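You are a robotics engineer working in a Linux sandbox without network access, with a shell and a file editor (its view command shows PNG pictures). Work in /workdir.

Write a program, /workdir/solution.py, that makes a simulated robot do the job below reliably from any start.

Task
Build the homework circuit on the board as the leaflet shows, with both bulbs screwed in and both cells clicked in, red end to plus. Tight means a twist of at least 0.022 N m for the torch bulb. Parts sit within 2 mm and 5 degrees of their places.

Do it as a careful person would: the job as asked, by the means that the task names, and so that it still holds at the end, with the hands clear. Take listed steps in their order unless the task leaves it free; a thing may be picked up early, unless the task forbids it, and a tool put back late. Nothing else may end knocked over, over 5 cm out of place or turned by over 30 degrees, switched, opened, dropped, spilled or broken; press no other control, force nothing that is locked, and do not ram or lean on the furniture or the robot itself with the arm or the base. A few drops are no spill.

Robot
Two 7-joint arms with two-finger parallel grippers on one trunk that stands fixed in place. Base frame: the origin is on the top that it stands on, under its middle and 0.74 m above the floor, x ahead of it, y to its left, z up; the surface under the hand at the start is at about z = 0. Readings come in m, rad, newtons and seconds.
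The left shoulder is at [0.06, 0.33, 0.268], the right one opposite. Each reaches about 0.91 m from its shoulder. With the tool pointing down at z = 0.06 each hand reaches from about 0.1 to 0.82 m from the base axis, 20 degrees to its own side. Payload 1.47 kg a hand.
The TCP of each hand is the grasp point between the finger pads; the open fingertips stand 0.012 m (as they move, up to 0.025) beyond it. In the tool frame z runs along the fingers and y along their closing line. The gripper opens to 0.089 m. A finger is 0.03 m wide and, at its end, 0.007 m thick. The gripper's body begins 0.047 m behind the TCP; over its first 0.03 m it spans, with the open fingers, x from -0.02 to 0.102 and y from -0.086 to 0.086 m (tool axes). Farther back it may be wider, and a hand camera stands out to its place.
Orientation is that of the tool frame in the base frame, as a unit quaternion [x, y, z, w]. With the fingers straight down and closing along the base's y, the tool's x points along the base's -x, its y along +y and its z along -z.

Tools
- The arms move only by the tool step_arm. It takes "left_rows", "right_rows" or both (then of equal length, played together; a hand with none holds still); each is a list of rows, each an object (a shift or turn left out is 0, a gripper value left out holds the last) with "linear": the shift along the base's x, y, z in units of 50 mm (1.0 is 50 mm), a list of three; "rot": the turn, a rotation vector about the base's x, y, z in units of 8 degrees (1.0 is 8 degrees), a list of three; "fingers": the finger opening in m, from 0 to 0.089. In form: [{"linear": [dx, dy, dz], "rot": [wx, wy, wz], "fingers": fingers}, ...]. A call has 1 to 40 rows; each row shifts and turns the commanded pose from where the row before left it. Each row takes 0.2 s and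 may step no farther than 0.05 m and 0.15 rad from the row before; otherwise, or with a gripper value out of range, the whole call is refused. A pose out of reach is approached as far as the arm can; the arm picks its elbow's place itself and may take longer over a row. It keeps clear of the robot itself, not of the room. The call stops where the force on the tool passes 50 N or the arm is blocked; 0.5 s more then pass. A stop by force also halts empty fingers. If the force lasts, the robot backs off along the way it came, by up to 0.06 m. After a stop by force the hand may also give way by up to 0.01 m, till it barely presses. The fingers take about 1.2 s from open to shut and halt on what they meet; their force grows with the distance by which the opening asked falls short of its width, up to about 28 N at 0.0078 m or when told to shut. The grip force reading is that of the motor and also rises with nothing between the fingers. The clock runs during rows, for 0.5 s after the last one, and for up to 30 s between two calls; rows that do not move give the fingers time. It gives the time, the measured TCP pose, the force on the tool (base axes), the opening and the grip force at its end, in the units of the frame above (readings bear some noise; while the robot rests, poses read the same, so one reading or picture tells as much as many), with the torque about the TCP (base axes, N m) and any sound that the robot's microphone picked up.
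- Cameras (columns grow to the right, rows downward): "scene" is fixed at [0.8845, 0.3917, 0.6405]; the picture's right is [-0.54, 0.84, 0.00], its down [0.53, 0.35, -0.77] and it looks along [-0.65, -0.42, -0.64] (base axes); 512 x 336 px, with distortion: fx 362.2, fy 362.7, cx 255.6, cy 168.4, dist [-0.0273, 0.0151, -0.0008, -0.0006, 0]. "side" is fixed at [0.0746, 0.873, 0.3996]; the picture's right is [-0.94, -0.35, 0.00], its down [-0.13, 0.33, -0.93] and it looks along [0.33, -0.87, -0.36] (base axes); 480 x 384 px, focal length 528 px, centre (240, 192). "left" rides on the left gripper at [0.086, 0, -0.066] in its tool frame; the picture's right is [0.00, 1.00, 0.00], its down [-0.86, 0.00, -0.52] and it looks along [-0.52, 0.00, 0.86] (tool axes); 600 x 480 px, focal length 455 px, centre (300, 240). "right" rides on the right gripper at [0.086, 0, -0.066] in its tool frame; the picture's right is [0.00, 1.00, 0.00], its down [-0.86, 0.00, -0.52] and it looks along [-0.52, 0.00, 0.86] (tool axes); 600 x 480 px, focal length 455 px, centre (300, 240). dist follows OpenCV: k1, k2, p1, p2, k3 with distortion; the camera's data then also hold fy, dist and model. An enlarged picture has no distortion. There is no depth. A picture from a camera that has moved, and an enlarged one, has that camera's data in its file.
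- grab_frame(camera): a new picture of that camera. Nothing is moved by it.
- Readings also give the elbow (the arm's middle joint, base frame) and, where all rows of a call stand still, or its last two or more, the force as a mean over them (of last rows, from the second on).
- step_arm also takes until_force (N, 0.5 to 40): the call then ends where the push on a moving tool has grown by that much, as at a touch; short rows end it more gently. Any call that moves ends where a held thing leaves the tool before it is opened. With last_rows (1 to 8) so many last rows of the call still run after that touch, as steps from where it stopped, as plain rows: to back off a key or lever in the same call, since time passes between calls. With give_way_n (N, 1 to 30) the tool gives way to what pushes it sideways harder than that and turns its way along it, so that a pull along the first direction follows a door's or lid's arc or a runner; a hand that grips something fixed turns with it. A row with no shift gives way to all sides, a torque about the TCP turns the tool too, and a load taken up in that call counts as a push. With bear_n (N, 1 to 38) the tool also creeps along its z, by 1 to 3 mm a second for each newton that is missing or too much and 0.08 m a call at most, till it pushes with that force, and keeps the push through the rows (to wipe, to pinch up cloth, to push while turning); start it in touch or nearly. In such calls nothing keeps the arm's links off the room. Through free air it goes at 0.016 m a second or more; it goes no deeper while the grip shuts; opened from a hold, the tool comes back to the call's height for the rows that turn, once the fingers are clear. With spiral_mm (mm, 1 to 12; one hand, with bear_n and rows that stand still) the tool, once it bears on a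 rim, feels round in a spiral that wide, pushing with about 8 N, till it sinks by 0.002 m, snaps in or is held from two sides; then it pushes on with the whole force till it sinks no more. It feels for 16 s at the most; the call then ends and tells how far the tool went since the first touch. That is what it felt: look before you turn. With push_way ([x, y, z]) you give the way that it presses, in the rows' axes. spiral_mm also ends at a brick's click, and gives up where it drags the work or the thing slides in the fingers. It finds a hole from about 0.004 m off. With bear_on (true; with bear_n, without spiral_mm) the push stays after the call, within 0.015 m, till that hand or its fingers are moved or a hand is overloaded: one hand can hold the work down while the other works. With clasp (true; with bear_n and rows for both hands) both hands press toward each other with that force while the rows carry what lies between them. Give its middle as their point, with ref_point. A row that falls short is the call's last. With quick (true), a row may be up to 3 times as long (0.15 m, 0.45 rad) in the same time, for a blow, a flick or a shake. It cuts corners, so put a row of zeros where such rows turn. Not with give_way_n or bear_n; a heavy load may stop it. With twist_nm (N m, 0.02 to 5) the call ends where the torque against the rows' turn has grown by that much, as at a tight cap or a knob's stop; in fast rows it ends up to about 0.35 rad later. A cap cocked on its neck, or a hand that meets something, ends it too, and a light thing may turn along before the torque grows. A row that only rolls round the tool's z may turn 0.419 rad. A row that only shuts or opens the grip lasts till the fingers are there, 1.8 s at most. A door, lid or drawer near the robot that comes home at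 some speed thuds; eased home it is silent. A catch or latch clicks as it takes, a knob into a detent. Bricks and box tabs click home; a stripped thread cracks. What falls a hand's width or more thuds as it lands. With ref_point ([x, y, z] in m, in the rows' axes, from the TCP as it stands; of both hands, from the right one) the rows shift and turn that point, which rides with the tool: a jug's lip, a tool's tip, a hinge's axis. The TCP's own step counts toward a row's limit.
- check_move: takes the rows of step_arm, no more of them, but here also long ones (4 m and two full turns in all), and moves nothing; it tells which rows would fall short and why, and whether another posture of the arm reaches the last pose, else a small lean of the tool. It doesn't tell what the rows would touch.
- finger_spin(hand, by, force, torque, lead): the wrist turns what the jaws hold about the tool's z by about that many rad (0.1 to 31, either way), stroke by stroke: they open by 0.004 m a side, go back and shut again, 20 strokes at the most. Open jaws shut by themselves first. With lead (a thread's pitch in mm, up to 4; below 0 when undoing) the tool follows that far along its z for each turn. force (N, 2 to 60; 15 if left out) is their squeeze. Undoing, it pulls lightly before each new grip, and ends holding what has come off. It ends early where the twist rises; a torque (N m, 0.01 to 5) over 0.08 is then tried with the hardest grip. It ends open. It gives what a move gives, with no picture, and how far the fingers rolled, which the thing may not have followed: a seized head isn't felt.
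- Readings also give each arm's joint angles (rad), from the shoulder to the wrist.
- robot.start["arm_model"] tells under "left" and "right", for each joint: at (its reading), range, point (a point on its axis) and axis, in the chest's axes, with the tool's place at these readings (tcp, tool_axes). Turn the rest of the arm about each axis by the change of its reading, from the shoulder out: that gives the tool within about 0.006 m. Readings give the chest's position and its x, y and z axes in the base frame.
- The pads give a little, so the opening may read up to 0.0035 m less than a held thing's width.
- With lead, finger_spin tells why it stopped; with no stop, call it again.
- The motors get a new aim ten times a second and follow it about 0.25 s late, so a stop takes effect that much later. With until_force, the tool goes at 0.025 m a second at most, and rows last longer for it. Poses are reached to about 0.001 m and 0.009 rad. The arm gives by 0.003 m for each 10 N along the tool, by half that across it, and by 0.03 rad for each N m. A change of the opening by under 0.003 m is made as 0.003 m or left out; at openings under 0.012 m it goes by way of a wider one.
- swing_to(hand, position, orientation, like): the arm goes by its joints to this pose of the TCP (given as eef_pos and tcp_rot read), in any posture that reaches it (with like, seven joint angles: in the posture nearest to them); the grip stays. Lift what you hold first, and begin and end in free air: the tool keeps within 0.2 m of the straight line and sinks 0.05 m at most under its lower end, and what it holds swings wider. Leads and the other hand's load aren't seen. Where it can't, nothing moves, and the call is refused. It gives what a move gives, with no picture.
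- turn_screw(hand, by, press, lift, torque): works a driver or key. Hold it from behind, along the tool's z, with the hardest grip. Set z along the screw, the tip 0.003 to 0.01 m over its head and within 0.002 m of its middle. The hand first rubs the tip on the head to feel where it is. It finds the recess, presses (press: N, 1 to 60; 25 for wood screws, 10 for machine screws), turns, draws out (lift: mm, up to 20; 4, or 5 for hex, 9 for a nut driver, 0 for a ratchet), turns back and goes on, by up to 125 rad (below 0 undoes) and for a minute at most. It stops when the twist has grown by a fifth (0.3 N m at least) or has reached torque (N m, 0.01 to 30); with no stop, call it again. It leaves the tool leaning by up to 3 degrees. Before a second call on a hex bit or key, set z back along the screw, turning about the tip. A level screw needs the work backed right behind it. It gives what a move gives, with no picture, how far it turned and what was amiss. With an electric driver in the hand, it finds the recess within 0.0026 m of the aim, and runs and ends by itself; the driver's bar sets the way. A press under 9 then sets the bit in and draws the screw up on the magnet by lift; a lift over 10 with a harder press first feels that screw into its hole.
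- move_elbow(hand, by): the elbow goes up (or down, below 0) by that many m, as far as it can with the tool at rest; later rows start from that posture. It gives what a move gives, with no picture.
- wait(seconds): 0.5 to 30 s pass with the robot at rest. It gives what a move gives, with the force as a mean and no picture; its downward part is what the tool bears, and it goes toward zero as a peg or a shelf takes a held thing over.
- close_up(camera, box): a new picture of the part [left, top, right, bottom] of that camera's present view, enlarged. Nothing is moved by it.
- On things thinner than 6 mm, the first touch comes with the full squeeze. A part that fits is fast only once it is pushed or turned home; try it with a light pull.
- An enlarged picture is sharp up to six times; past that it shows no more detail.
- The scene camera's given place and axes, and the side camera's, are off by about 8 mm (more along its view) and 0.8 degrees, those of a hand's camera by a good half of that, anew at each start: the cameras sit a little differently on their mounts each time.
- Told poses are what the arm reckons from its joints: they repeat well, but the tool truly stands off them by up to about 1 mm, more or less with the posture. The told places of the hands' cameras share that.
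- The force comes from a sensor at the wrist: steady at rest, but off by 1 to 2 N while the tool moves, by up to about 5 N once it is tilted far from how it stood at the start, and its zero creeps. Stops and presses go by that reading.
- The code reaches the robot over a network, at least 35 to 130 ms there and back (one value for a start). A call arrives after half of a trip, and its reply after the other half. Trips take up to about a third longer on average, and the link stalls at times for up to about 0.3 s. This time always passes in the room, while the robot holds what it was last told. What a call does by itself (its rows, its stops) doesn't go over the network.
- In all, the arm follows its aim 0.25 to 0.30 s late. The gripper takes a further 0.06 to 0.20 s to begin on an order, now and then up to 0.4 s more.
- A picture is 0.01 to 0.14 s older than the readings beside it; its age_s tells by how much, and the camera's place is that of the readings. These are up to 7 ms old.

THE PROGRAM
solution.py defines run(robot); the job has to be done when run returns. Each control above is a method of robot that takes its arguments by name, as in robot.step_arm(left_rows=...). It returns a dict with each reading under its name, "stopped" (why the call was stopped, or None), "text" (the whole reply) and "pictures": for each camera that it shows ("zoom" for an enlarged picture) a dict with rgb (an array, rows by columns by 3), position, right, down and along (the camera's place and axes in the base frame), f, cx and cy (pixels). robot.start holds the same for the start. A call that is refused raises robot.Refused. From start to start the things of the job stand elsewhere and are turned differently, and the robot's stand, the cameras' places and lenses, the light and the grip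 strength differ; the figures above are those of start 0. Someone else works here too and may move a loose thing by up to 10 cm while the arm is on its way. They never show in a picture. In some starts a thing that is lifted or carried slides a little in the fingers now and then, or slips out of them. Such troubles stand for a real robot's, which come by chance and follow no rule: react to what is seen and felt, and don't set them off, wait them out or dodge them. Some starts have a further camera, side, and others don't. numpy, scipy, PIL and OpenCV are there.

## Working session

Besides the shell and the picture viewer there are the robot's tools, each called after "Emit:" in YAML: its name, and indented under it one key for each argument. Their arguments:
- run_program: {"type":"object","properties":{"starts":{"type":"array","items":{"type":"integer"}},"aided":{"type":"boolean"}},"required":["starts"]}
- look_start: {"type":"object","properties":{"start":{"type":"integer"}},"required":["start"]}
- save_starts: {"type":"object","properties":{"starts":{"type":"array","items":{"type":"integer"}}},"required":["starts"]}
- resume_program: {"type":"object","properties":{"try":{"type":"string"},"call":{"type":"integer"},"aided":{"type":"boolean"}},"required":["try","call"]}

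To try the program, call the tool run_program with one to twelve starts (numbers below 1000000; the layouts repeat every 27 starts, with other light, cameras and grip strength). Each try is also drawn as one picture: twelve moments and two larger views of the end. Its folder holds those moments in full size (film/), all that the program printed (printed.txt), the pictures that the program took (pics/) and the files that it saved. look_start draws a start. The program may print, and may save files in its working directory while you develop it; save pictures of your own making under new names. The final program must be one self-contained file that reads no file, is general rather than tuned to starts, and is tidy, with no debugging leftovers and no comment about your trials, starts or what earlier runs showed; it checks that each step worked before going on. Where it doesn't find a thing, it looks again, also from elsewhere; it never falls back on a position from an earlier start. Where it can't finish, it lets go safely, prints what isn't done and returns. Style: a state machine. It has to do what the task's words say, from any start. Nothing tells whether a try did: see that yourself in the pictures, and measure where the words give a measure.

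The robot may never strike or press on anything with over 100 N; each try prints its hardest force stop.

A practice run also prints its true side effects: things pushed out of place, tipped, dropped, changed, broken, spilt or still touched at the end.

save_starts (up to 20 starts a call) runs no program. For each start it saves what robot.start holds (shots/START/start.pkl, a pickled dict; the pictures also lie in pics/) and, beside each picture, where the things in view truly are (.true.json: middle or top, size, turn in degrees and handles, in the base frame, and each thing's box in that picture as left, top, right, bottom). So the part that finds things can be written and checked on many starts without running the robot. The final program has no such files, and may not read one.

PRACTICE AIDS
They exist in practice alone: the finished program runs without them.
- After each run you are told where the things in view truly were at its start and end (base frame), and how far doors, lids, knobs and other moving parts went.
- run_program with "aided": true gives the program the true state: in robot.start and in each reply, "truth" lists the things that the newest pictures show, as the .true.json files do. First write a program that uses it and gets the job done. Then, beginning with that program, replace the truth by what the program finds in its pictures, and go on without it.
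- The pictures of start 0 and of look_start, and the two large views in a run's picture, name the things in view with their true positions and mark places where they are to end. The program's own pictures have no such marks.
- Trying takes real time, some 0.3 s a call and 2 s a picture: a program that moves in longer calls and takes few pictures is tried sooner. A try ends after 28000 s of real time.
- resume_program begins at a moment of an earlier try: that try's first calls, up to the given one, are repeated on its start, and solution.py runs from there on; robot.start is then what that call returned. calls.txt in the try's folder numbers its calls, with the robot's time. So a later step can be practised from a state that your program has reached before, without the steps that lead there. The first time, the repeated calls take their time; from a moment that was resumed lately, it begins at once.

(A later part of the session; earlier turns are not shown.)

Emit:
run_program:
  starts: [0]

```text
start 0: the program ran to its end; ended at 64 s after 67 calls; force stops 0; side effects: none; picture: runs/005_start0/film.png
truly, at the start (base frame, m): blue link middle [0.18, 0.007, 0.008], turned -61.0 degrees; blue link middle [0.042, 0.211, 0.008], turned 93.0 degrees; blue link middle [0.201, 0.198, 0.008], turned 33.0 degrees; blue link middle [0.301, 0.331, 0.008], turned -48.0 degrees; blue link middle [0.118, 0.219, 0.008], turned -60.0 degrees; red switch block middle [0.221, -0.195, 0.014], turned 41.0 degrees; green resistor block middle [0.441, 0.348, 0.011], turned -178.0 degrees; yellow bulb holder middle [0.183, -0.261, 0.013], turned 175.0 degrees; yellow bulb holder middle [0.444, -0.121, 0.013], turned 27.0 degrees; torch bulb middle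 [0.475, -0.297, 0.007], turned -112.0 degrees; red-tipped cell middle [0.122, -0.102, 0.007], turned 180.0 degrees; torch bulb middle [0.477, -0.138, 0.008], turned -158.0 degrees; red-tipped cell middle [0.191, -0.071, 0.007], turned -132.0 degrees; circuit leaflet middle [0.603, 0.043, 0.133], turned -90.0 degrees; bulb and cell rack middle [0.388, -0.247, 0.007], turned -82.0 degrees; wooden push knob middle [0.365, 0.425, 0.017], turned -90.0 degrees
truly, at the end (base frame, m): blue link middle [0.18, 0.007, 0.008], turned -61.0 degrees; blue link middle [0.042, 0.211, 0.008], turned 93.0 degrees; blue link middle [0.201, 0.198, 0.008], turned 33.0 degrees; blue link middle [0.301, 0.331, 0.008], turned -48.0 degrees; blue link middle [0.118, 0.219, 0.008], turned -60.0 degrees; red switch block middle [0.221, -0.195, 0.014], turned 41.0 degrees; green resistor block middle [0.441, 0.348, 0.011], turned -178.0 degrees; yellow bulb holder middle [0.183, -0.261, 0.013], turned 175.0 degrees; yellow bulb holder middle [0.444, -0.121, 0.013], turned 27.0 degrees; torch bulb middle [0.475, -0.297, 0.007], turned -112.0 degrees; red-tipped cell middle [0.122, -0.102, 0.007], turned 180.0 degrees; torch bulb middle [0.477, -0.138, 0.008], turned -158.0 degrees; red-tipped cell middle [0.191, -0.071, 0.007], turned -132.0 degrees; circuit leaflet middle [0.603, 0.043, 0.133], turned -90.0 degrees; bulb and cell rack middle [0.388, -0.247, 0.007], turned -82.0 degrees; wooden push knob middle [0.365, 0.425, 0.017], turned -90.0 degrees
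F [-0.1, -0.1, -0.3] T [0.02, -0.01, 0.0] gap 0.0889 0.0 None []
right 36.8 [0.3606, 0.0603, 0.1005] [-0.388, 0.922, 0.0, 0.002] F [-0.2, 0.2, -0.6] T [-0.01, -0.03, 0.0] gap 0.0889 0.1 None []
right 37.6 [0.3595, 0.0577, 0.1002] [-0.4, 0.916, 0.001, 0.007] F [-0.1, 0.0, -0.5] T [0.0, -0.01, 0.0] gap 0.0889 0.0 None []
right 39.9 [0.3007, 0.0603, 0.1196] [0.003, 1.0, 0.001, -0.001] F [0.1, 0.0, -0.3] T [0.0, 0.01, 0.0] gap 0.0889 0.1 None []
right 41.5 [0.2994, 0.0796, 0.1099] [-0.001, 0.962, -0.005, 0.271] F [0.0, -0.7, 0.1] T [0.08, 0.01, 0.06] gap 0.0889 0.1 None []
right 43.3 [0.2994, -0.0002, 0.2495] [-0.003, 1.0, 0.005, 0.001] F [-0.3, 0.1, -0.6] T [-0.02, -0.03, 0.0] gap 0.0889 0.1 None []
right 46.5 [0.3003, 0.0005, 0.2495] [-0.705, 0.71, -0.001, 0.002] F [-0.2, 0.0, -0.3] T [-0.01, -0.03, 0.01] gap 0.0889 0.1 None []
left 49.3 [0.2989, 0.2204, 0.2496] [0.001, 1.0, 0.001, 0.003] F [-0.2, 0.0, -0.1] T [0.0, -0.03, 0.0] gap 0.0889 0.1 None []
time_s: 53.9
left_eef_pos: [0.3006, 0.1703, 0.3211]
left_tcp_rot: [0.619, 0.621, -0.342, 0.339]
left_contact_force: [0.0, 0.0, -0.1]
left_wrist_torque: [-0.03, 0.0, 0.0]
left_finger_gap: 0.0889
left_gripper_force: 0.0
left_joint angles: [-0.499, -0.829, 0.204, 2.674, 1.061, 1.742, 1.115]
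left_elbow: [-0.0941, 0.234, 0.5042]
right_eef_pos: [0.3002, 0.0003, 0.2498]
right_tcp_rot: [-0.703, 0.711, -0.002, 0.002]
right_contact_force: [-0.2, 0.2, -0.4]
right_wrist_torque: [-0.03, -0.03, 0.0]
right_finger_gap: 0.0889
right_gripper_force: 0.0
right_joint angles: [-0.62, 0.953, 1.993, 2.14, -0.845, 1.541, -3.058]
right_elbow: [0.272, -0.422, 0.4549]
chest position: [-0.0, -0.0001, 0.2681]
chest axes: [[1.0, 0.0, 0.0], [0.0, 1.0, 0.0], [0.0, 0.0, 1.0]]
right 54.7 [0.3002, 0.0003, 0.2498] [-0.703, 0.711, -0.002, 0.002] F [-0.1, 0.1, -0.4] T [0.0, -0.02, 0.0] gap 0.0889 0.1 None []
right 56.3 [0.3002, 0.0003, 0.2498] [-0.703, 0.711, -0.002, 0.002] F [-0.3, 0.0, -0.3] T [0.0, -0.04, 0.0] gap 0.0499 0.0 None []
right 57.6 [0.3002, 0.0003, 0.2498] [-0.703, 0.711, -0.002, 0.002] F [-0.5, 0.2, -0.5] T [-0.03, -0.07, 0.01] gap 0.0299 0.1 None []
right 59.0 [0.3002, 0.0003, 0.2497] [-0.703, 0.711, -0.002, 0.002] F [-0.2, 0.1, -0.5] T [-0.01, -0.03, 0.0] gap 0.018 0.0 None []
right 60.4 [0.3002, 0.0004, 0.2497] [-0.703, 0.711, -0.002, 0.002] F [-0.3, 0.0, -0.6] T [-0.01, -0.04, 0.01] gap 0.0 22.7 None []
right 63.6 [0.3007, 0.0004, 0.2502] [0.001, 1.0, 0.001, -0.001] F [-0.3, 0.1, -0.3] T [-0.02, -0.04, 0.01] gap 0.018 0.0 None []
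```

```bash
cd /workdir/runs/005_start0; head -c 3500 printed.txt; python3 - <<'E'
import cv2,numpy as np
n=['cradle0','pins0','cradle1','cradle2','g89','g18','gside','own18','own0']
g=[cv2.resize(cv2.imread(k+'.png'),(600,480)) for k in n]
g=[(255*(i/255.)**0.6).astype(np.uint8) for i in g]
cv2.imwrite('/workdir/viz/a.png',np.vstack([np.hstack(g[:3]),np.hstack(g[3:6]),np.hstack(g[6:])]))
E
```

```text
{'stopped': None, 'text': 'right hand would fall short: row 2, 3 (row 2: the arm is stretched; short by 0.211 m and 0.0 rad; no clear posture reaches the last pose from here)', 'right hand would fall short': 'row 2, 3 (row 2: the arm is stretched; short by 0.211 m and 0.0 rad; no clear posture reaches the last pose from here)', 'pictures': {}}
{'stopped': None, 'text': 'every row is in reach', 'every row is in reach': '', 'pictures': {}}
time_s: 2.7
left_eef_pos: [0.2511, 0.4498, 0.3002]
left_tcp_rot: [0.001, 1.0, -0.001, -0.002]
left_contact_force: [0.1, 0.0, 0.1]
left_wrist_torque: [0.0, 0.02, 0.0]
left_finger_gap: 0.0889
left_gripper_force: 0.0
left_joint angles: [0.829, -1.388, -0.62, 2.449, -0.66, 1.953, -2.726]
left_elbow: [-0.1071, 0.557, 0.363]
right_eef_pos: [0.4491, -0.1125, 0.2477]
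right_tcp_rot: [0.0, 1.0, 0.0, 0.0]
right_contact_force: [-0.2, 0.0, 0.0]
right_wrist_torque: [0.0, -0.03, 0.0]
right_finger_gap: 0.0889
right_gripper_force: 0.1
right_joint angles: [0.503, -0.093, 0.009, 2.086, 0.0, 1.147, -2.632]
right_elbow: [0.082, -0.317, 0.565]
chest position: [-0.0, -0.0001, 0.2681]
chest axes: [[1.0, 0.0001, 0.0], [-0.0001, 1.0, 0.0], [0.0, 0.0, 1.0]]
right 4.3 [0.3297, 0.0304, 0.2201] [0.001, 1.0, -0.001, 0.001] F [-0.2, 0.0, -0.2] T [0.01, -0.03, 0.0] gap 0.0889 0.1 None []
right 5.5 [0.3302, 0.0298, 0.1605] [-0.001, 0.989, 0.002, -0.149] F [-0.4, 0.5, -0.1] T [-0.07, -0.05, 0.03] gap 0.0889 0.0 None []
right 7.8 [0.31, 0.0308, 0.1604] [-0.001, 1.0, 0.003, -0.002] F [0.0, 0.1, -0.2] T [-0.01, 0.0, -0.01] gap 0.0889 0.1 None []
right 10.0 [0.3303, 0.03, 0.0997] [0.0, 0.995, -0.004, -0.098] F [-0.2, 0.7, -0.1] T [-0.09, -0.02, 0.02] gap 0.0889 0.2 None []
right 13.0 [0.3094, 0.0294, 0.1601] [-0.342, 0.939, -0.017, -0.047] F [-0.3, 0.5, -0.2] T [-0.08, -0.04, 0.01] gap 0.0889 0.0 None []
right 16.5 [0.3104, 0.0312, 0.1608] [-0.682, 0.729, -0.033, -0.036] F [-0.1, 0.7, -0.4] T [-0.12, -0.03, 0.0] gap 0.0889 0.1 None []
right 21.7 [0.3102, 0.0305, 0.1603] [0.342, 0.938, 0.016, -0.046] F [-0.2, 0.1, -0.2] T [-0.01, -0.02, 0.0] gap 0.0889 0.1 None []
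right 24.9 [0.3099, 0.03, 0.1604] [0.682, 0.73, 0.033, -0.037] F [0.0, -0.4, -0.2] T [0.06, 0.0, 0.0] gap 0.0889 0.0 None []
right 27.1 [0.3101, 0.0297, 0.1002] [0.683, 0.731, 0.001, 0.001] F [-0.2, 0.1, -0.1] T [-0.01, -0.03, 0.0] gap 0.0889 0.0 None []
right 29.8 [0.3595, 0.0604, 0.0595] [0.479, 0.878, -0.004, 0.001] F [0.0, -0.2, -0.2] T [0.02, -0.01, 0.02] gap 0.0889 0.0 None []
right 33.2 [0.3603, 0.0598, 0.0604] [-0.002, 1.0, 0.004, -0.001] F [-0.1, -0.1, -0.3] T [0.02, -0.01, 0.0] gap 0.0889 0.0 None []
right 36.8 [0.3606, 0.0603, 0.1005] [-0.388, 0.922, 0.0, 0.002] F [-0.2, 0.2, -0.6] T [-0.01, -0.03, 0.0] gap 0.0889 0.1 None []
right 37.6 [0.3595, 0.0577, 0.1002] [-0.4, 0.916, 0.001, 0.007] F [-0.1, 0.0, -0.5] T [0.0, -0.01, 0.0] gap 0.0889 0.0 None []
right 39.9 [0.3007, 0.0603, 0.1196] [0.003, 1.0, 0.001, -0.001] F [0.1, 0.0, -0.3] T [0.0, 0.01, 0.0] gap 0.0889 0.1 None []
right 41.5 [0.2994, 0.0796, 0.1099] [-0.001, 0.962, -0.005, 0.271] F [0.0, -0.7, 0.1] T [0.08, 0.01, 0.06] gap 0.0889 0.1 None []
right 43.3 [0.2994, -0.0002, 0.2495] [-0.003, 1.0, 0.005, 0.001] F [-0.3, 0.1, -0.6] T [-0.02, -0.03, 0.0] gap 0.0889 0.1 None []
right 46.5 [0.3003, 0.0005, 0.2495] [-0.705, 0.71, -0.001, 0.002] F [-0.2, 0.0, -0.3] T [-0.01, -0.03, 0.01] gap 0.0889 0.1 None []
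left 49.3 [0.2989, 0.2204, 0.2496] [0.001, 1.0, 0.001, 0.003] F [-0.2, 0.0, -0.1] T [0.0, -0.03, 0.0] gap 0.0889 0.1
```

View /workdir/viz/a.png

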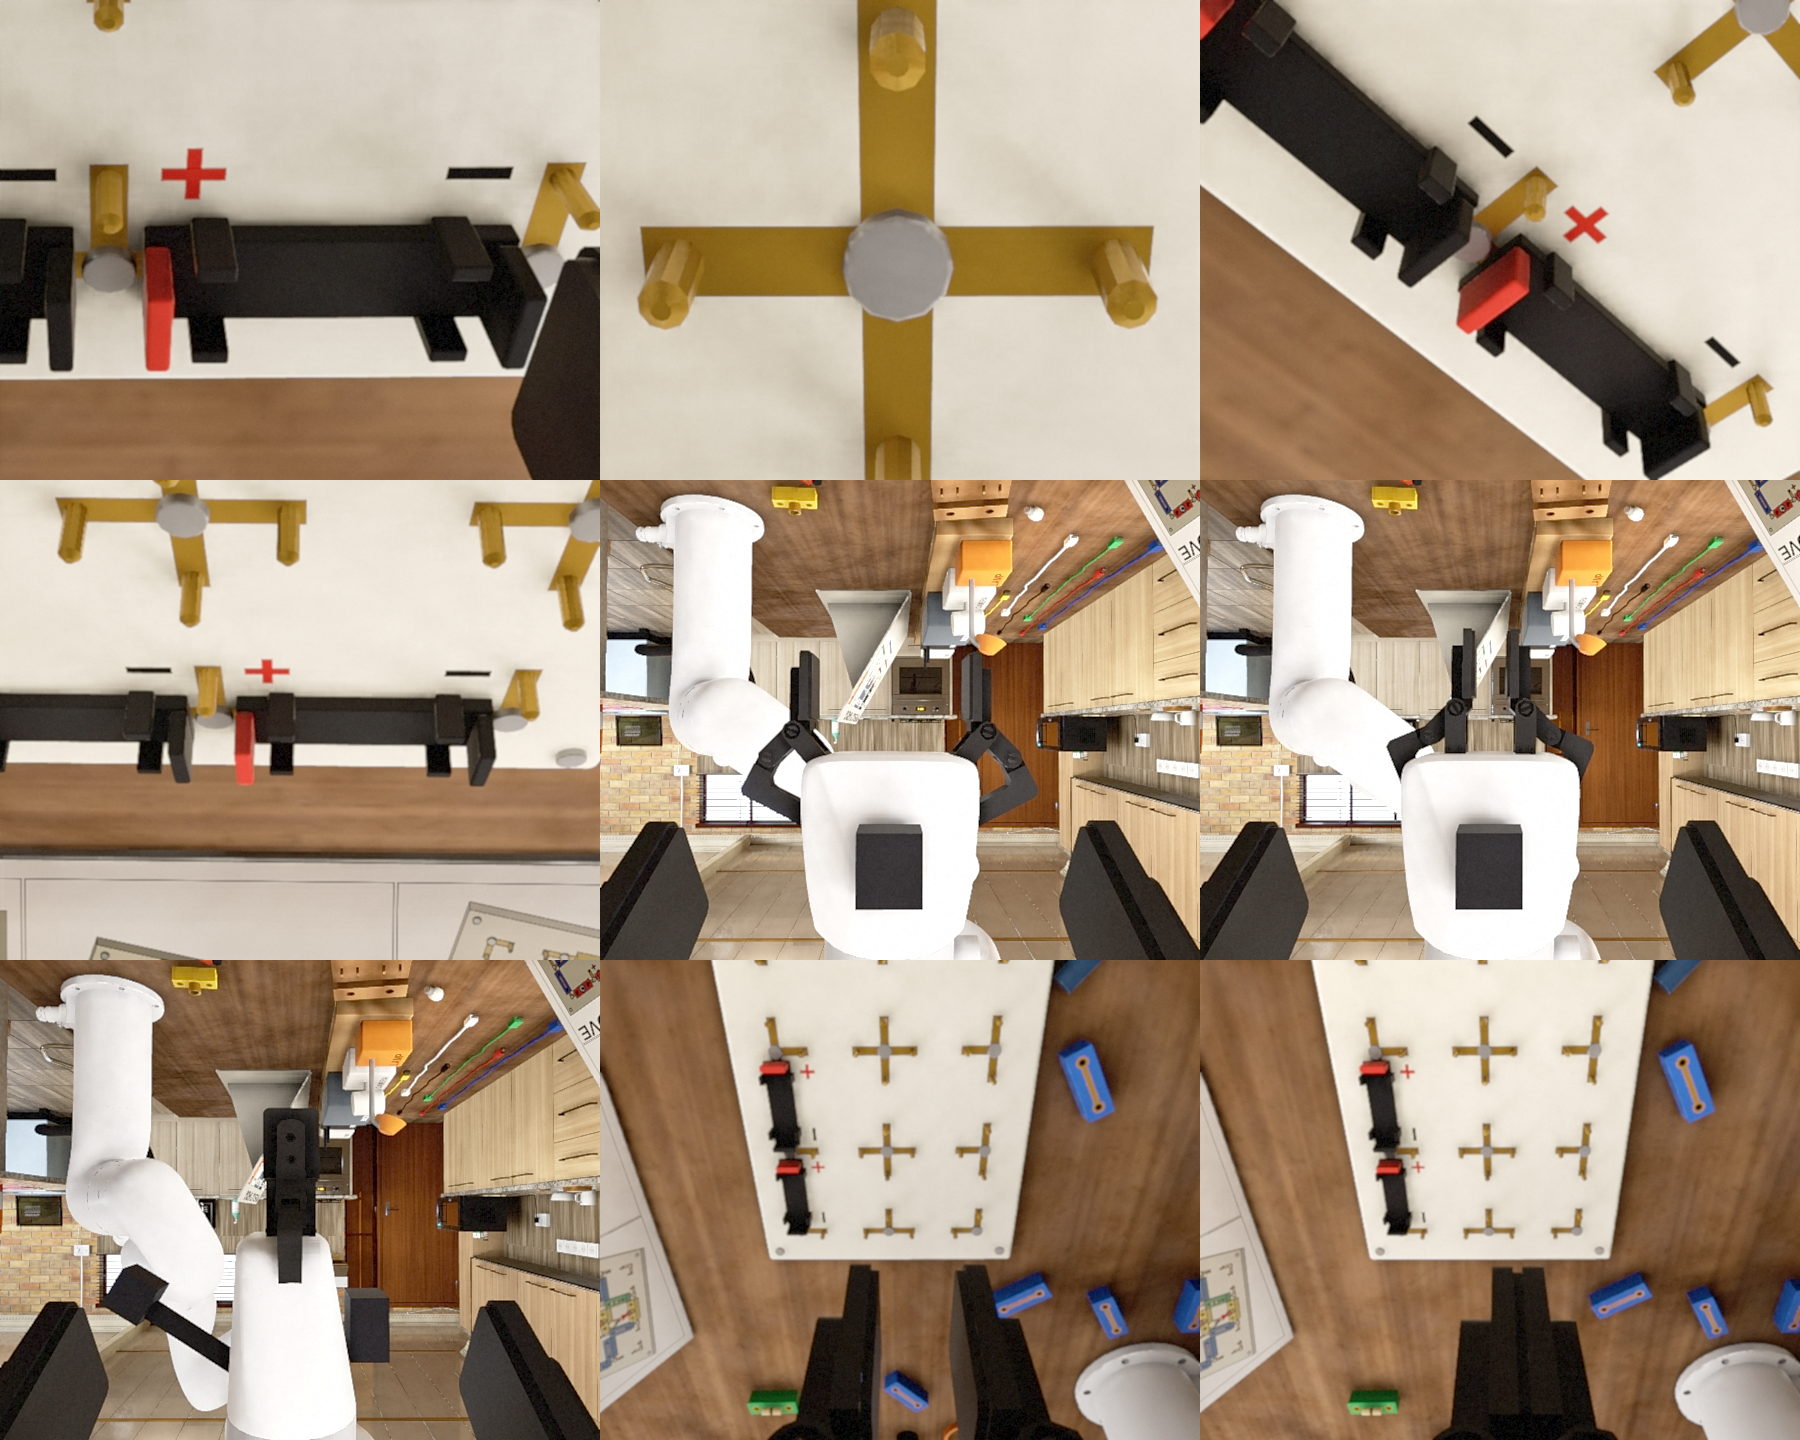

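```bash
cd /workdir; cat > tools/geo1.py <<'E'
import numpy as np, cv2, pickle
from scipy.spatial.transform import Rotation as Rot
from scipy.optimize import least_squares
D='/workdir/runs/005_start0/'
def load(n):
    p,r=pickle.load(open(D+n+'.pkl','rb')); return p,r
def cam(p): return np.array(p['position']), np.array([p['right'],p['down'],p['along']]).T
def rect(p,z,x0,x1,y0,y1,res):
    c,R=cam(p)
    X,Y=np.meshgrid(np.arange(x1,x0,-res),np.arange(y1,y0,-res),indexing='ij')
    P=np.stack([X,Y,np.full_like(X,z)],-1)-c
    q=P@R
    return cv2.remap(p['rgb'],(p['cx']+p['f']*q[...,0]/q[...,2]-0.5).astype(np.float32),(p['cy']+p['f']*q[...,1]/q[...,2]-0.5).astype(np.float32),cv2.INTER_CUBIC)
if __name__=='__main__':
    for k in range(10):
        p,r=load(f'b{k}')
        c,R=cam(p); T=Rot.from_quat(r['right_tcp_rot'])
        print(k,T.inv().apply(c-r['right_eef_pos']).round(4),(T.inv()*Rot.from_matrix(R)).as_euler('xyz',degrees=True).round(2),p['f'],p['cx'],p['cy'],p['age_s'])
    ims=[rect(load(f'b{k}')[0],0.01,0.2,0.42,-0.11,0.17,0.0005) for k in (0,1,3,4,5,6)]
    cv2.imwrite('/workdir/viz/a.png',np.vstack([np.hstack(ims[:3]),np.hstack(ims[3:])])[:,:,::-1])
E
python3 tools/geo1.py; cat runs/005_start0/pics/0[01]*_right.json | head -8
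```

```text
0 [ 0.0864  0.0006 -0.0663] [-3.116e+01 -2.000e-02  8.992e+01] 454.6 300.0 240.0 0.019
1 [ 0.0864  0.0005 -0.0662] [-3.117e+01 -5.000e-02  8.994e+01] 454.6 300.0 240.0 0.045
2 [ 0.0866  0.0004 -0.0661] [-3.121e+01 -1.000e-02  9.002e+01] 454.6 300.0 240.0 0.015
3 [ 0.0862 -0.     -0.0666] [-31.12  -0.09  89.87] 454.6 300.0 240.0 0.041
4 [ 0.0861  0.     -0.0662] [-3.112e+01 -6.000e-02  8.999e+01] 454.6 300.0 240.0 0.013
5 [ 0.0866  0.0001 -0.0663] [-3.117e+01 -2.000e-02  9.002e+01] 454.6 300.0 240.0 0.015
6 [ 0.0869  0.     -0.0663] [-3.117e+01  2.000e-02  9.004e+01] 454.6 300.0 240.0 0.017
7 [ 0.0872  0.0003 -0.0659] [-3.117e+01 -8.000e-02  9.002e+01] 454.6 300.0 240.0 0.027
8 [ 0.0866  0.0004 -0.0661] [-3.117e+01  3.000e-02  8.994e+01] 454.6 300.0 240.0 0.019
9 [ 0.0863  0.0005 -0.0659] [-3.115e+01  6.000e-02  9.004e+01] 454.6 300.0 240.0 0.022
{"position": [0.3626, -0.1118, 0.3141], "right": [0.0004, 1.0, 0.0002], "down": [0.8557, -0.0004, 0.5175], "along": [0.5175, -0.0, -0.8557], "f": 454.6, "cx": 300.0, "cy": 240.0, "age_s": 0.024}{"position": [0.267, 0.0298, 0.2493], "right": [-0.0031, 1.0, 0.0023], "down": [0.9702, 0.0024, 0.2423], "along": [0.2423, 0.003, -0.9702], "f": 454.6, "cx": 300.0, "cy": 240.0, "age_s": 0.019}{"position": [0.224, 0.0307, 0.2269], "right": [-0.003, 1.0, 0.0052], "down": [0.8587, -0.0001, 0.5124], "along": [0.5123, 0.006, -0.8587], "f": 454.6, "cx": 300.0, "cy": 240.0, "age_s": 0.045}{"position": [0.2582, 0.0311, 0.1813], "right": [0.0018, 1.0, -0.0065], "down": [0.94, 0.0005, 0.3413], "along": [0.3413, -0.0066, -0.9399], "f": 454.6, "cx": 300.0, "cy": 240.0, "age_s": 0.015}{"position": [0.2488, -0.0215, 0.235], "right": [-0.6435, 0.7654, 0.0007], "down": [0.6915, 0.5809, 0.4295], "along": [0.3283, 0.2768, -0.9031], "f": 454.6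, "cx": 300.0, "cy": 240.0, "age_s": 0.041}
```

View /workdir/viz/a.png

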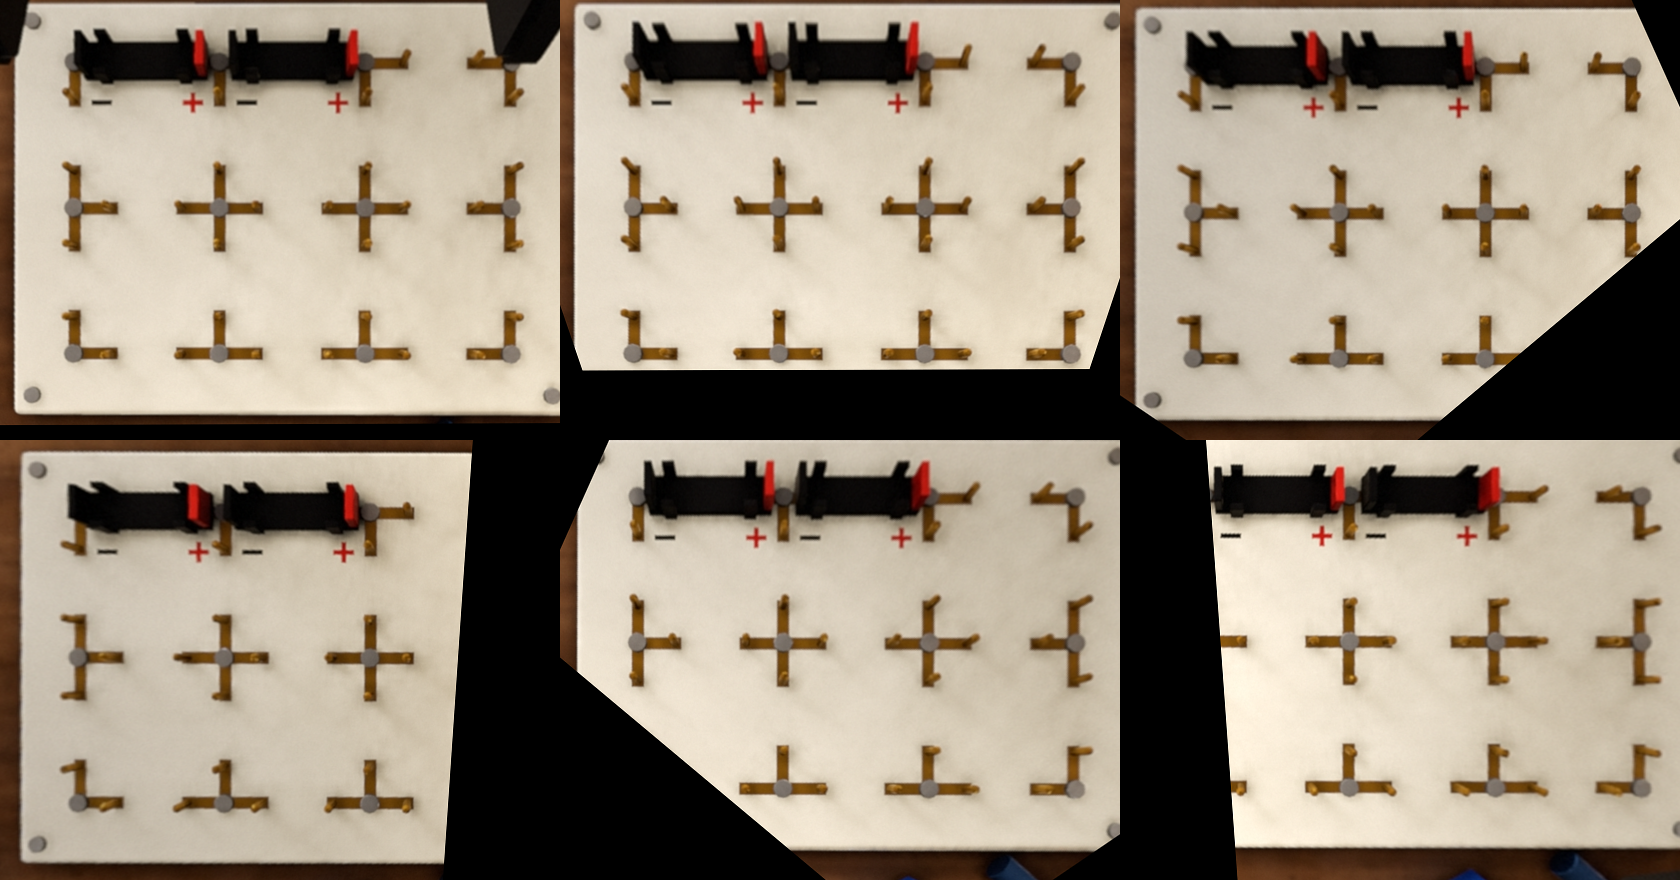

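```bash
cd /workdir; cat > tools/geo2.py <<'E'
import sys; sys.path.insert(0,'/workdir/tools')
from geo1 import *
from scipy.ndimage import map_coordinates, gaussian_filter1d
def strips(p,w,L):
    P=[];T=[];N=[]
    for i in (-1,0,1):
        for j in (-1.5,-.5,.5,1.5):
            c=np.array([i*p,j*p,0])
            for d in ((1,0),(-1,0),(0,1),(0,-1)):
                if abs(i+d[0])>1 or abs(j+d[1])>1.5: continue
                if i==1 and d[1] and j+d[1]/2>-0.6: continue
                d=np.array([*d,0.]); n=np.array([-d[1],d[0],0])
                for s in (0.007,0.009,0.011,0.013,0.015):
                    for sg in (1,-1):
                        P.append(c+d*s+n*sg*w/2);T.append(d);N.append(n*sg)
    return np.array(P),np.array(T),np.array(N)
def proj(P,c,R,p):
    q=(P-c)@R
    return np.stack([p['cx']+p['f']*q[:,0]/q[:,2]-0.5,p['cy']+p['f']*q[:,1]/q[:,2]-0.5],1)
def search(img,uv,n,rad):
    s=np.arange(-rad-2,rad+2.01,0.25)
    X=uv[:,None,:]+s[None,:,None]*n[:,None,:]
    v=map_coordinates(img,[X[...,1],X[...,0]],order=1,mode='constant',cval=np.nan)
    g=gaussian_filter1d(v,2.5,axis=1,order=1)[:,8:-8]*4; s=s[8:-8]
    ok=~np.isnan(g).any(1); g=np.nan_to_num(g)
    k=np.clip(g.argmax(1),1,len(s)-2); i=np.arange(len(k))
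    a,b,c=g[i,k-1],g[i,k],g[i,k+1]
    off=s[k]+0.25*np.clip(0.5*(a-c)/np.minimum(a-2*b+c,-1e-6),-1,1)
    return off,b*ok
def pose(x,c0,R0): return c0+x[:3], Rot.from_rotvec(x[3:6]).as_matrix()@R0
def fitview(p,c,R,model,rads=(12,6,3,2)):
    P,T,N=model
    img=p['rgb'][...,2].astype(np.float32)
    for rad in rads:
        uv=proj(P,c,R,p); t=proj(P+T*1e-4,c,R,p)-uv; t/=np.linalg.norm(t,axis=1)[:,None]
        n=np.stack([-t[:,1],t[:,0]],1); n*=np.sign(((proj(P+N*1e-4,c,R,p)-uv)*n).sum(1))[:,None]
        off,g=search(img,uv,n,rad); ok=g>12
        tg=uv+n*off[:,None]
        f=lambda x:((proj(P[ok],*pose(x,c,R),p)-tg[ok])*n[ok]).sum(1)
        r=least_squares(f,np.zeros(6),loss='cauchy',f_scale=max(rad/4,0.3),x_scale=0.001)
        c,R=pose(r.x,c,R)
    return c,R,ok,tg,n,r.fun
if __name__=='__main__':
    B0=np.array([0.316,0.0235,0.010])
    views=[]
    model=strips(0.073,0.006,0.022)
    for k in range(10):
        p,r=load(f'b{k}'); c,R=cam(p)
        best=None
        for dx in (-.004,0,.004):
            for dy in (-.004,0,.004):
                o=fitview(p,c-B0+[dx,dy,0],R,model); sc=(abs(o[5])<0.5).sum()
                if best is None or sc>best[0]: best=(sc,o)
        cb,Rb,ok,tg,n,res=best[1]
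        print(k,ok.sum(),best[0],np.median(abs(res)).round(3),((c-cb)*1000).round(2),np.degrees(Rot.from_matrix(R@Rb.T).as_rotvec()).round(2))
        views.append((p,r,cb,Rb,ok,tg,n))
    for mode in ('cam','eef'):
      for freef in (0,1):
        def f(x):
            Rb=Rot.from_rotvec(x[3:6]).as_matrix()
            P=strips(x[12],x[13],0)[0]@Rb.T+x[:3]
            out=[]
            for p,r,cb,_,ok,tg,n in views:
                if mode=='cam': c,R=cam(p)
                else:
                    T=Rot.from_quat(r['right_tcp_rot']); c=r['right_eef_pos']+T.apply([0.0865,0.0003,-0.0662]); R=(T*Rot.from_euler('xyz',[-31.16,0,90],degrees=True)).as_matrix()
                c=c+R@x[6:9]; R=R@Rot.from_rotvec(x[9:12]).as_matrix()
                pp=dict(p); pp['f']=p['f']*(1+x[14]*freef); pp['cx']=300+x[15]*1000*freef; pp['cy']=240+x[16]*1000*freef
                out.append(((proj(P[ok],c,R,pp)-tg[ok])*n[ok]).sum(1))
            return out
        r=least_squares(lambda x:np.concatenate(f(x)),np.r_[B0,np.zeros(9),0.073,0.006,0,0,0],loss='cauchy',f_scale=0.5,x_scale=0.001)
        print(mode,(r.x*1000).round(2),[np.median(abs(a)).round(2) for a in f(r.x)])
    pickle.dump(views,open('/workdir/viz/views.pkl','wb'))
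E
python3 tools/geo2.py
```

```text
0 297 288 0.243 [315.93  24.58   8.39] [-0.1  -0.08 -0.09]
1 293 285 0.22 [316.13  24.64   8.69] [-0.08 -0.05 -0.11]
2 248 240 0.114 [315.94  24.72  10.92] [-0.1  -0.01 -0.1 ]
3 275 263 0.255 [313.18  24.42   8.75] [-0.07 -0.12 -0.11]
4 229 222 0.257 [310.97  21.75   8.36] [ 0.   -0.04 -0.11]
5 276 268 0.244 [318.88  22.53   8.63] [-0.07 -0.01 -0.12]
6 247 238 0.262 [319.67  19.16   8.76] [-0.02  0.04 -0.11]
7 228 222 0.158 [320.01  19.59  11.09] [-0.01  0.11 -0.13]
8 101 100 0.1 [317.61  20.49  12.99] [ 0.    0.04 -0.12]
9 121 121 0.106 [314.18  23.51  12.75] [-0.07 -0.06 -0.12]
cam [ 3.1505e+02  2.0480e+01  1.1830e+01  1.2300e+00 -4.5000e-01 -6.1000e-01
 -4.5700e+00 -5.2000e-01  5.7000e+00  1.0000e+00  3.1600e+00 -9.0000e-02
  7.0220e+01  5.6300e+00  0.0000e+00  0.0000e+00  0.0000e+00] [np.float64(0.12), np.float64(0.14), np.float64(0.13), np.float64(0.16), np.float64(0.17), np.float64(0.24), np.float64(0.15), np.float64(0.22), np.float64(0.31), np.float64(0.29)]
cam [ 3.1505e+02  2.0490e+01  1.1870e+01  1.0500e+00 -5.8000e-01 -6.1000e-01
 -4.5900e+00 -4.9000e-01  5.6500e+00  2.1000e-01  2.9100e+00 -1.3000e-01
  7.0190e+01  5.6300e+00  3.6000e-01 -1.6000e-01  4.2000e-01] [np.float64(0.12), np.float64(0.14), np.float64(0.13), np.float64(0.17), np.float64(0.17), np.float64(0.24), np.float64(0.15), np.float64(0.22), np.float64(0.33), np.float64(0.28)]
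eef [ 3.1493e+02  2.0170e+01  1.2220e+01 -6.2000e-01  7.5000e-01  1.0700e+00
 -4.6400e+00 -6.6000e-01  6.1300e+00  5.0000e-02  1.8700e+00 -2.7100e+00
  6.9940e+01  5.5800e+00  0.0000e+00  0.0000e+00  0.0000e+00] [np.float64(0.57), np.float64(0.13), np.float64(0.18), np.float64(0.27), np.float64(0.15), np.float64(0.12), np.float64(0.17), np.float64(0.24), np.float64(0.39), np.float64(0.54)]
eef [314.94  20.19  12.3   -0.44   0.74   1.65  -4.67  -0.58   5.97  -1.07
   2.82  -3.19  69.89   5.58   1.12   0.37   0.64] [np.float64(0.58), np.float64(0.14), np.float64(0.17), np.float64(0.26), np.float64(0.15), np.float64(0.13), np.float64(0.16), np.float64(0.23), np.float64(0.39), np.float64(0.59)]
```

```bash
cd /workdir; cat > tools/geo3.py <<'E'
import sys; sys.path.insert(0,'/workdir/tools')
from geo2 import *
dc=np.array([-4.6,-0.52,5.75])*1e-3; dr=np.array([0.5,3.0,-0.1])*1e-3
B=np.array([0.31505,0.02048,0.012])
def ccam(p):
    c,R=cam(p); return c+R@dc, R@Rot.from_rotvec(dr).as_matrix()
def back(p,uv,z,c=None,R=None):
    if c is None: c,R=ccam(p)
    d=R@np.array([(uv[0]+.5-p['cx'])/p['f'],(uv[1]+.5-p['cy'])/p['f'],1]); return c+d*(z-c[2])/d[2]
def box(c,s):
    c=np.array(c);s=np.array(s)/2
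    V=[c+s*np.array([i,j,k]) for i in(-1,1) for j in(-1,1) for k in(-1,1)]
    return [(V[a],V[b]) for a in range(8) for b in range(a) if bin(a^b).count('1')==1]
def circ(c,r,n=16):
    a=np.linspace(0,2*np.pi,n+1); P=np.array(c)+r*np.stack([np.cos(a),np.sin(a),0*a],1); return list(zip(P[:-1],P[1:]))
def draw(p,segs,c,R,gam=0.55,k=1.5):
    im=(255*(p['rgb'][...,::-1]/255.)**gam).astype(np.uint8); im=cv2.resize(im,None,fx=k,fy=k,interpolation=cv2.INTER_CUBIC)
    for a,b in segs:
        uv=(proj(np.array([a,b]),c,R,p)+.5)*k-.5
        if abs(uv).max()<5000: cv2.line(im,tuple((uv[0]*16).astype(int)),tuple((uv[1]*16).astype(int)),(0,255,0),1,cv2.LINE_AA,4)
    return im
if __name__=='__main__':
    segs=[]
    for i in (-1,0,1):
        for j in (-1.5,-.5,.5,1.5):
            c=np.array([i*.07,j*.07,0]); segs+=circ(c+[0,0,0.002],0.004)
            for d in ((1,0),(-1,0),(0,1),(0,-1)):
                if abs(i+d[0])>1 or abs(j+d[1])>1.5: continue
                if i==1 and d[1] and j+d[1]/2>-0.6: continue
                d=np.array([*d,0.])
                segs+=circ(c+d*0.018,0.002)+circ(c+d*0.018+[0,0,0.010],0.001)+box(c+d*0.0105,np.where(d!=0,0.021,0.006)*[1,1,0])
    for y in (0,0.07):
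        segs+=box([0.07,y,0.002],[0.018,0.06,0.004])
        for s in(-1,1):
            segs+=box([0.07,y+s*0.0275,0.011],[0.016,0.003,0.014])
            for t in(-1,1): segs+=box([0.07+t*0.009,y+s*0.019,0.009],[0.003,0.006,0.010])
    ims=[]
    for n in ('cradle0','pins0','cradle1','cradle2'):
        p=pickle.load(open(D+n+'.pkl','rb')); c,R=ccam(p)
        ims.append(draw(p,segs,c-B,R))
    cv2.imwrite('/workdir/viz/a.png',np.vstack([np.hstack(ims[:2]),np.hstack(ims[2:])]))
E
python3 tools/geo3.py
```

```text
(no output)
```

View /workdir/viz/a.png

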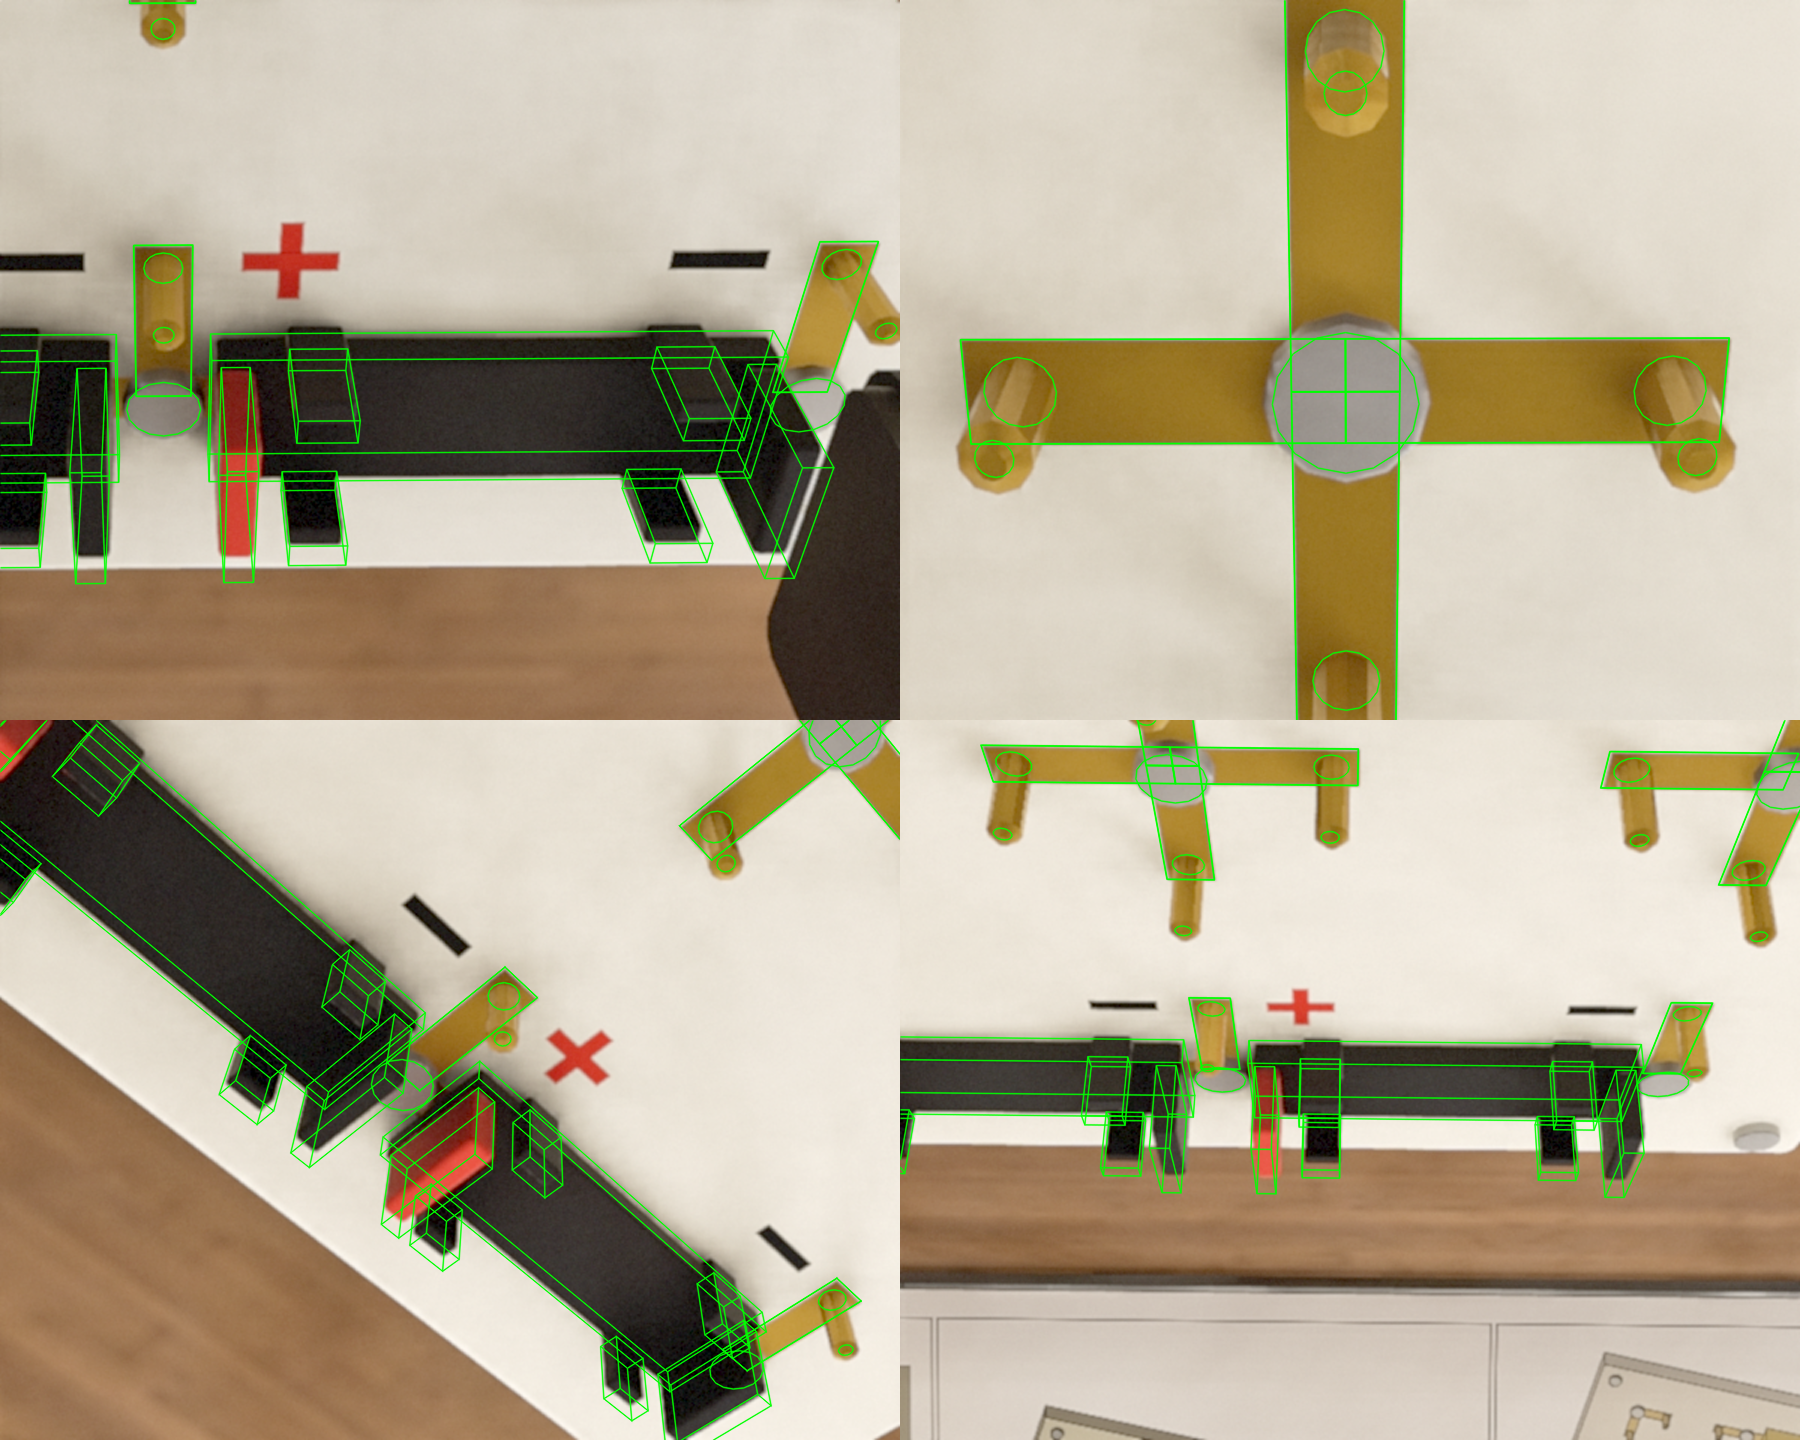

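```bash
cd /workdir
cat > tools/kin.py <<'E'
import numpy as np
from scipy.spatial.transform import Rotation as Rot
def rotm(a,t):
    K=np.array([[0,-a[2],a[1]],[a[2],0,-a[0]],[-a[1],a[0],0]]); return np.eye(3)+np.sin(t)*K+(1-np.cos(t))*K@K
class Kin:
    def __init__(s,start,hand):
        m=start['arm_model'][hand]; s.q0=np.array(m['at']); s.lim=np.array(m['range'])
        C=np.array(start['chest axes']).T; o=np.array(start['chest position'])
        s.P=np.array(m['point'])@C.T+o; s.A=np.array(m['axis'])@C.T; s.A/=np.linalg.norm(s.A,axis=1)[:,None]
        s.tcp=C@m['tcp']+o; s.R=C@np.array(m['tool_axes']).T
    def fk(s,q):
        R=np.eye(3);t=np.zeros(3);P=[];A=[]
        for i in range(7):
            p=R@s.P[i]+t; a=R@s.A[i]; P.append(p);A.append(a)
            M=rotm(a,q[i]-s.q0[i]); R=M@R; t=M@(t-p)+p
        return R@s.tcp+t,R@s.R,np.array(P),np.array(A)
    def ik(s,p,R,q,fix=None):
        q=np.array(q,float)
        for it in range(100):
            x,Rx,P,A=s.fk(q)
            e=np.r_[p-x,0.3*Rot.from_matrix(R@Rx.T).as_rotvec()]
            if np.linalg.norm(e)<1e-5: return q
            J=np.vstack([np.cross(A,x-P).T,0.3*A.T])
            if fix is not None: J[:,fix]=0
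            d=J.T@np.linalg.solve(J@J.T+1e-4*np.eye(6),e); q+=d*min(1,0.3/abs(d).max())
        return None
if __name__=='__main__':
    import pickle
    np.set_printoptions(precision=4,suppress=True)
    for st in (0,1,5):
      s=pickle.load(open(f'/workdir/shots/{st}/start.pkl','rb'))
      for h in ('left','right'):
        k=Kin(s,h); x,R,P,A=k.fk(np.zeros(7))
        if st==0: print(h,x,R,P,A,sep='\n')
        print(st,h,s[h+'_joint angles'])
E
python3 tools/kin.py; grep -n -B2 -A3 "37.6" runs/005_start0/printed.txt | head
```

```text
left
[-0.0407  0.3298  1.1504]
[[-1.     -0.0003 -0.    ]
 [ 0.0003 -1.      0.0001]
 [-0.      0.0001  1.    ]]
[[ 0.0601  0.3299  0.2681]
 [ 0.0601  0.3299  0.2681]
 [ 0.0602  0.3299  0.5611]
 [ 0.1127  0.3298  0.5611]
 [ 0.0352  0.3299  0.9036]
 [ 0.0352  0.3299  0.9036]
 [-0.0408  0.3299  1.0006]]
[[ 0.      0.     -1.    ]
 [ 0.0003  1.      0.    ]
 [-0.0001  0.     -1.    ]
 [ 0.0003  1.     -0.0001]
 [-0.     -0.0001 -1.    ]
 [ 0.0003  1.     -0.0001]
 [ 0.     -0.0001 -1.    ]]
0 left [1.67, -1.005, -0.932, 2.243, -0.747, 1.63, -2.154]
right
[-0.0411 -0.3302  1.1503]
[[-1.     -0.0005  0.0001]
 [ 0.0005 -1.     -0.0001]
 [ 0.0001 -0.0001  1.    ]]
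[[ 0.0599 -0.3301  0.2681]
 [ 0.0599 -0.3301  0.2681]
 [ 0.0598 -0.3301  0.5611]
 [ 0.1124 -0.3301  0.5611]
 [ 0.035  -0.3302  0.9036]
 [ 0.035  -0.3302  0.9036]
 [-0.041  -0.3302  1.0005]]
[[ 0.      0.      1.    ]
 [ 0.0004  1.      0.    ]
 [ 0.0001  0.      1.    ]
 [ 0.0004  1.      0.    ]
 [ 0.     -0.      1.    ]
 [ 0.0005  1.      0.0001]
 [ 0.0001 -0.0001  1.    ]]
0 right [0.503, -0.091, 0.009, 2.086, 0.0, 1.147, -2.632]
1 left [-1.513, -0.265, -0.033, 2.114, -0.009, 1.293, 1.6]
1 right [0.749, 0.042, 0.084, 1.847, -0.003, 1.251, -2.307]
5 left [0.801, -0.295, -0.15, 2.101, -0.045, 1.333, -2.473]
5 right [1.335, -0.553, -0.803, 2.196, -0.396, 1.367, -2.443]
32-right 33.2 [0.3603, 0.0598, 0.0604] [-0.002, 1.0, 0.004, -0.001] F [-0.1, -0.1, -0.3] T [0.02, -0.01, 0.0] gap 0.0889 0.0 None []
33-right 36.8 [0.3606, 0.0603, 0.1005] [-0.388, 0.922, 0.0, 0.002] F [-0.2, 0.2, -0.6] T [-0.01, -0.03, 0.0] gap 0.0889 0.1 None []
34:right 37.6 [0.3595, 0.0577, 0.1002] [-0.4, 0.916, 0.001, 0.007] F [-0.1, 0.0, -0.5] T [0.0, -0.01, 0.0] gap 0.0889 0.0 None []
35-right 39.9 [0.3007, 0.0603, 0.1196] [0.003, 1.0, 0.001, -0.001] F [0.1, 0.0, -0.3] T [0.0, 0.01, 0.0] gap 0.0889 0.1 None []
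36-right 41.5 [0.2994, 0.0796, 0.1099] [-0.001, 0.962, -0.005, 0.271] F [0.0, -0.7, 0.1] T [0.08, 0.01, 0.06] gap 0.0889 0.1 None []
37-right 43.3 [0.2994, -0.0002, 0.2495] [-0.003, 1.0, 0.005, 0.001] F [-0.3, 0.1, -0.6] T [-0.02, -0.03, 0.0] gap 0.0889 0.1 None []
```

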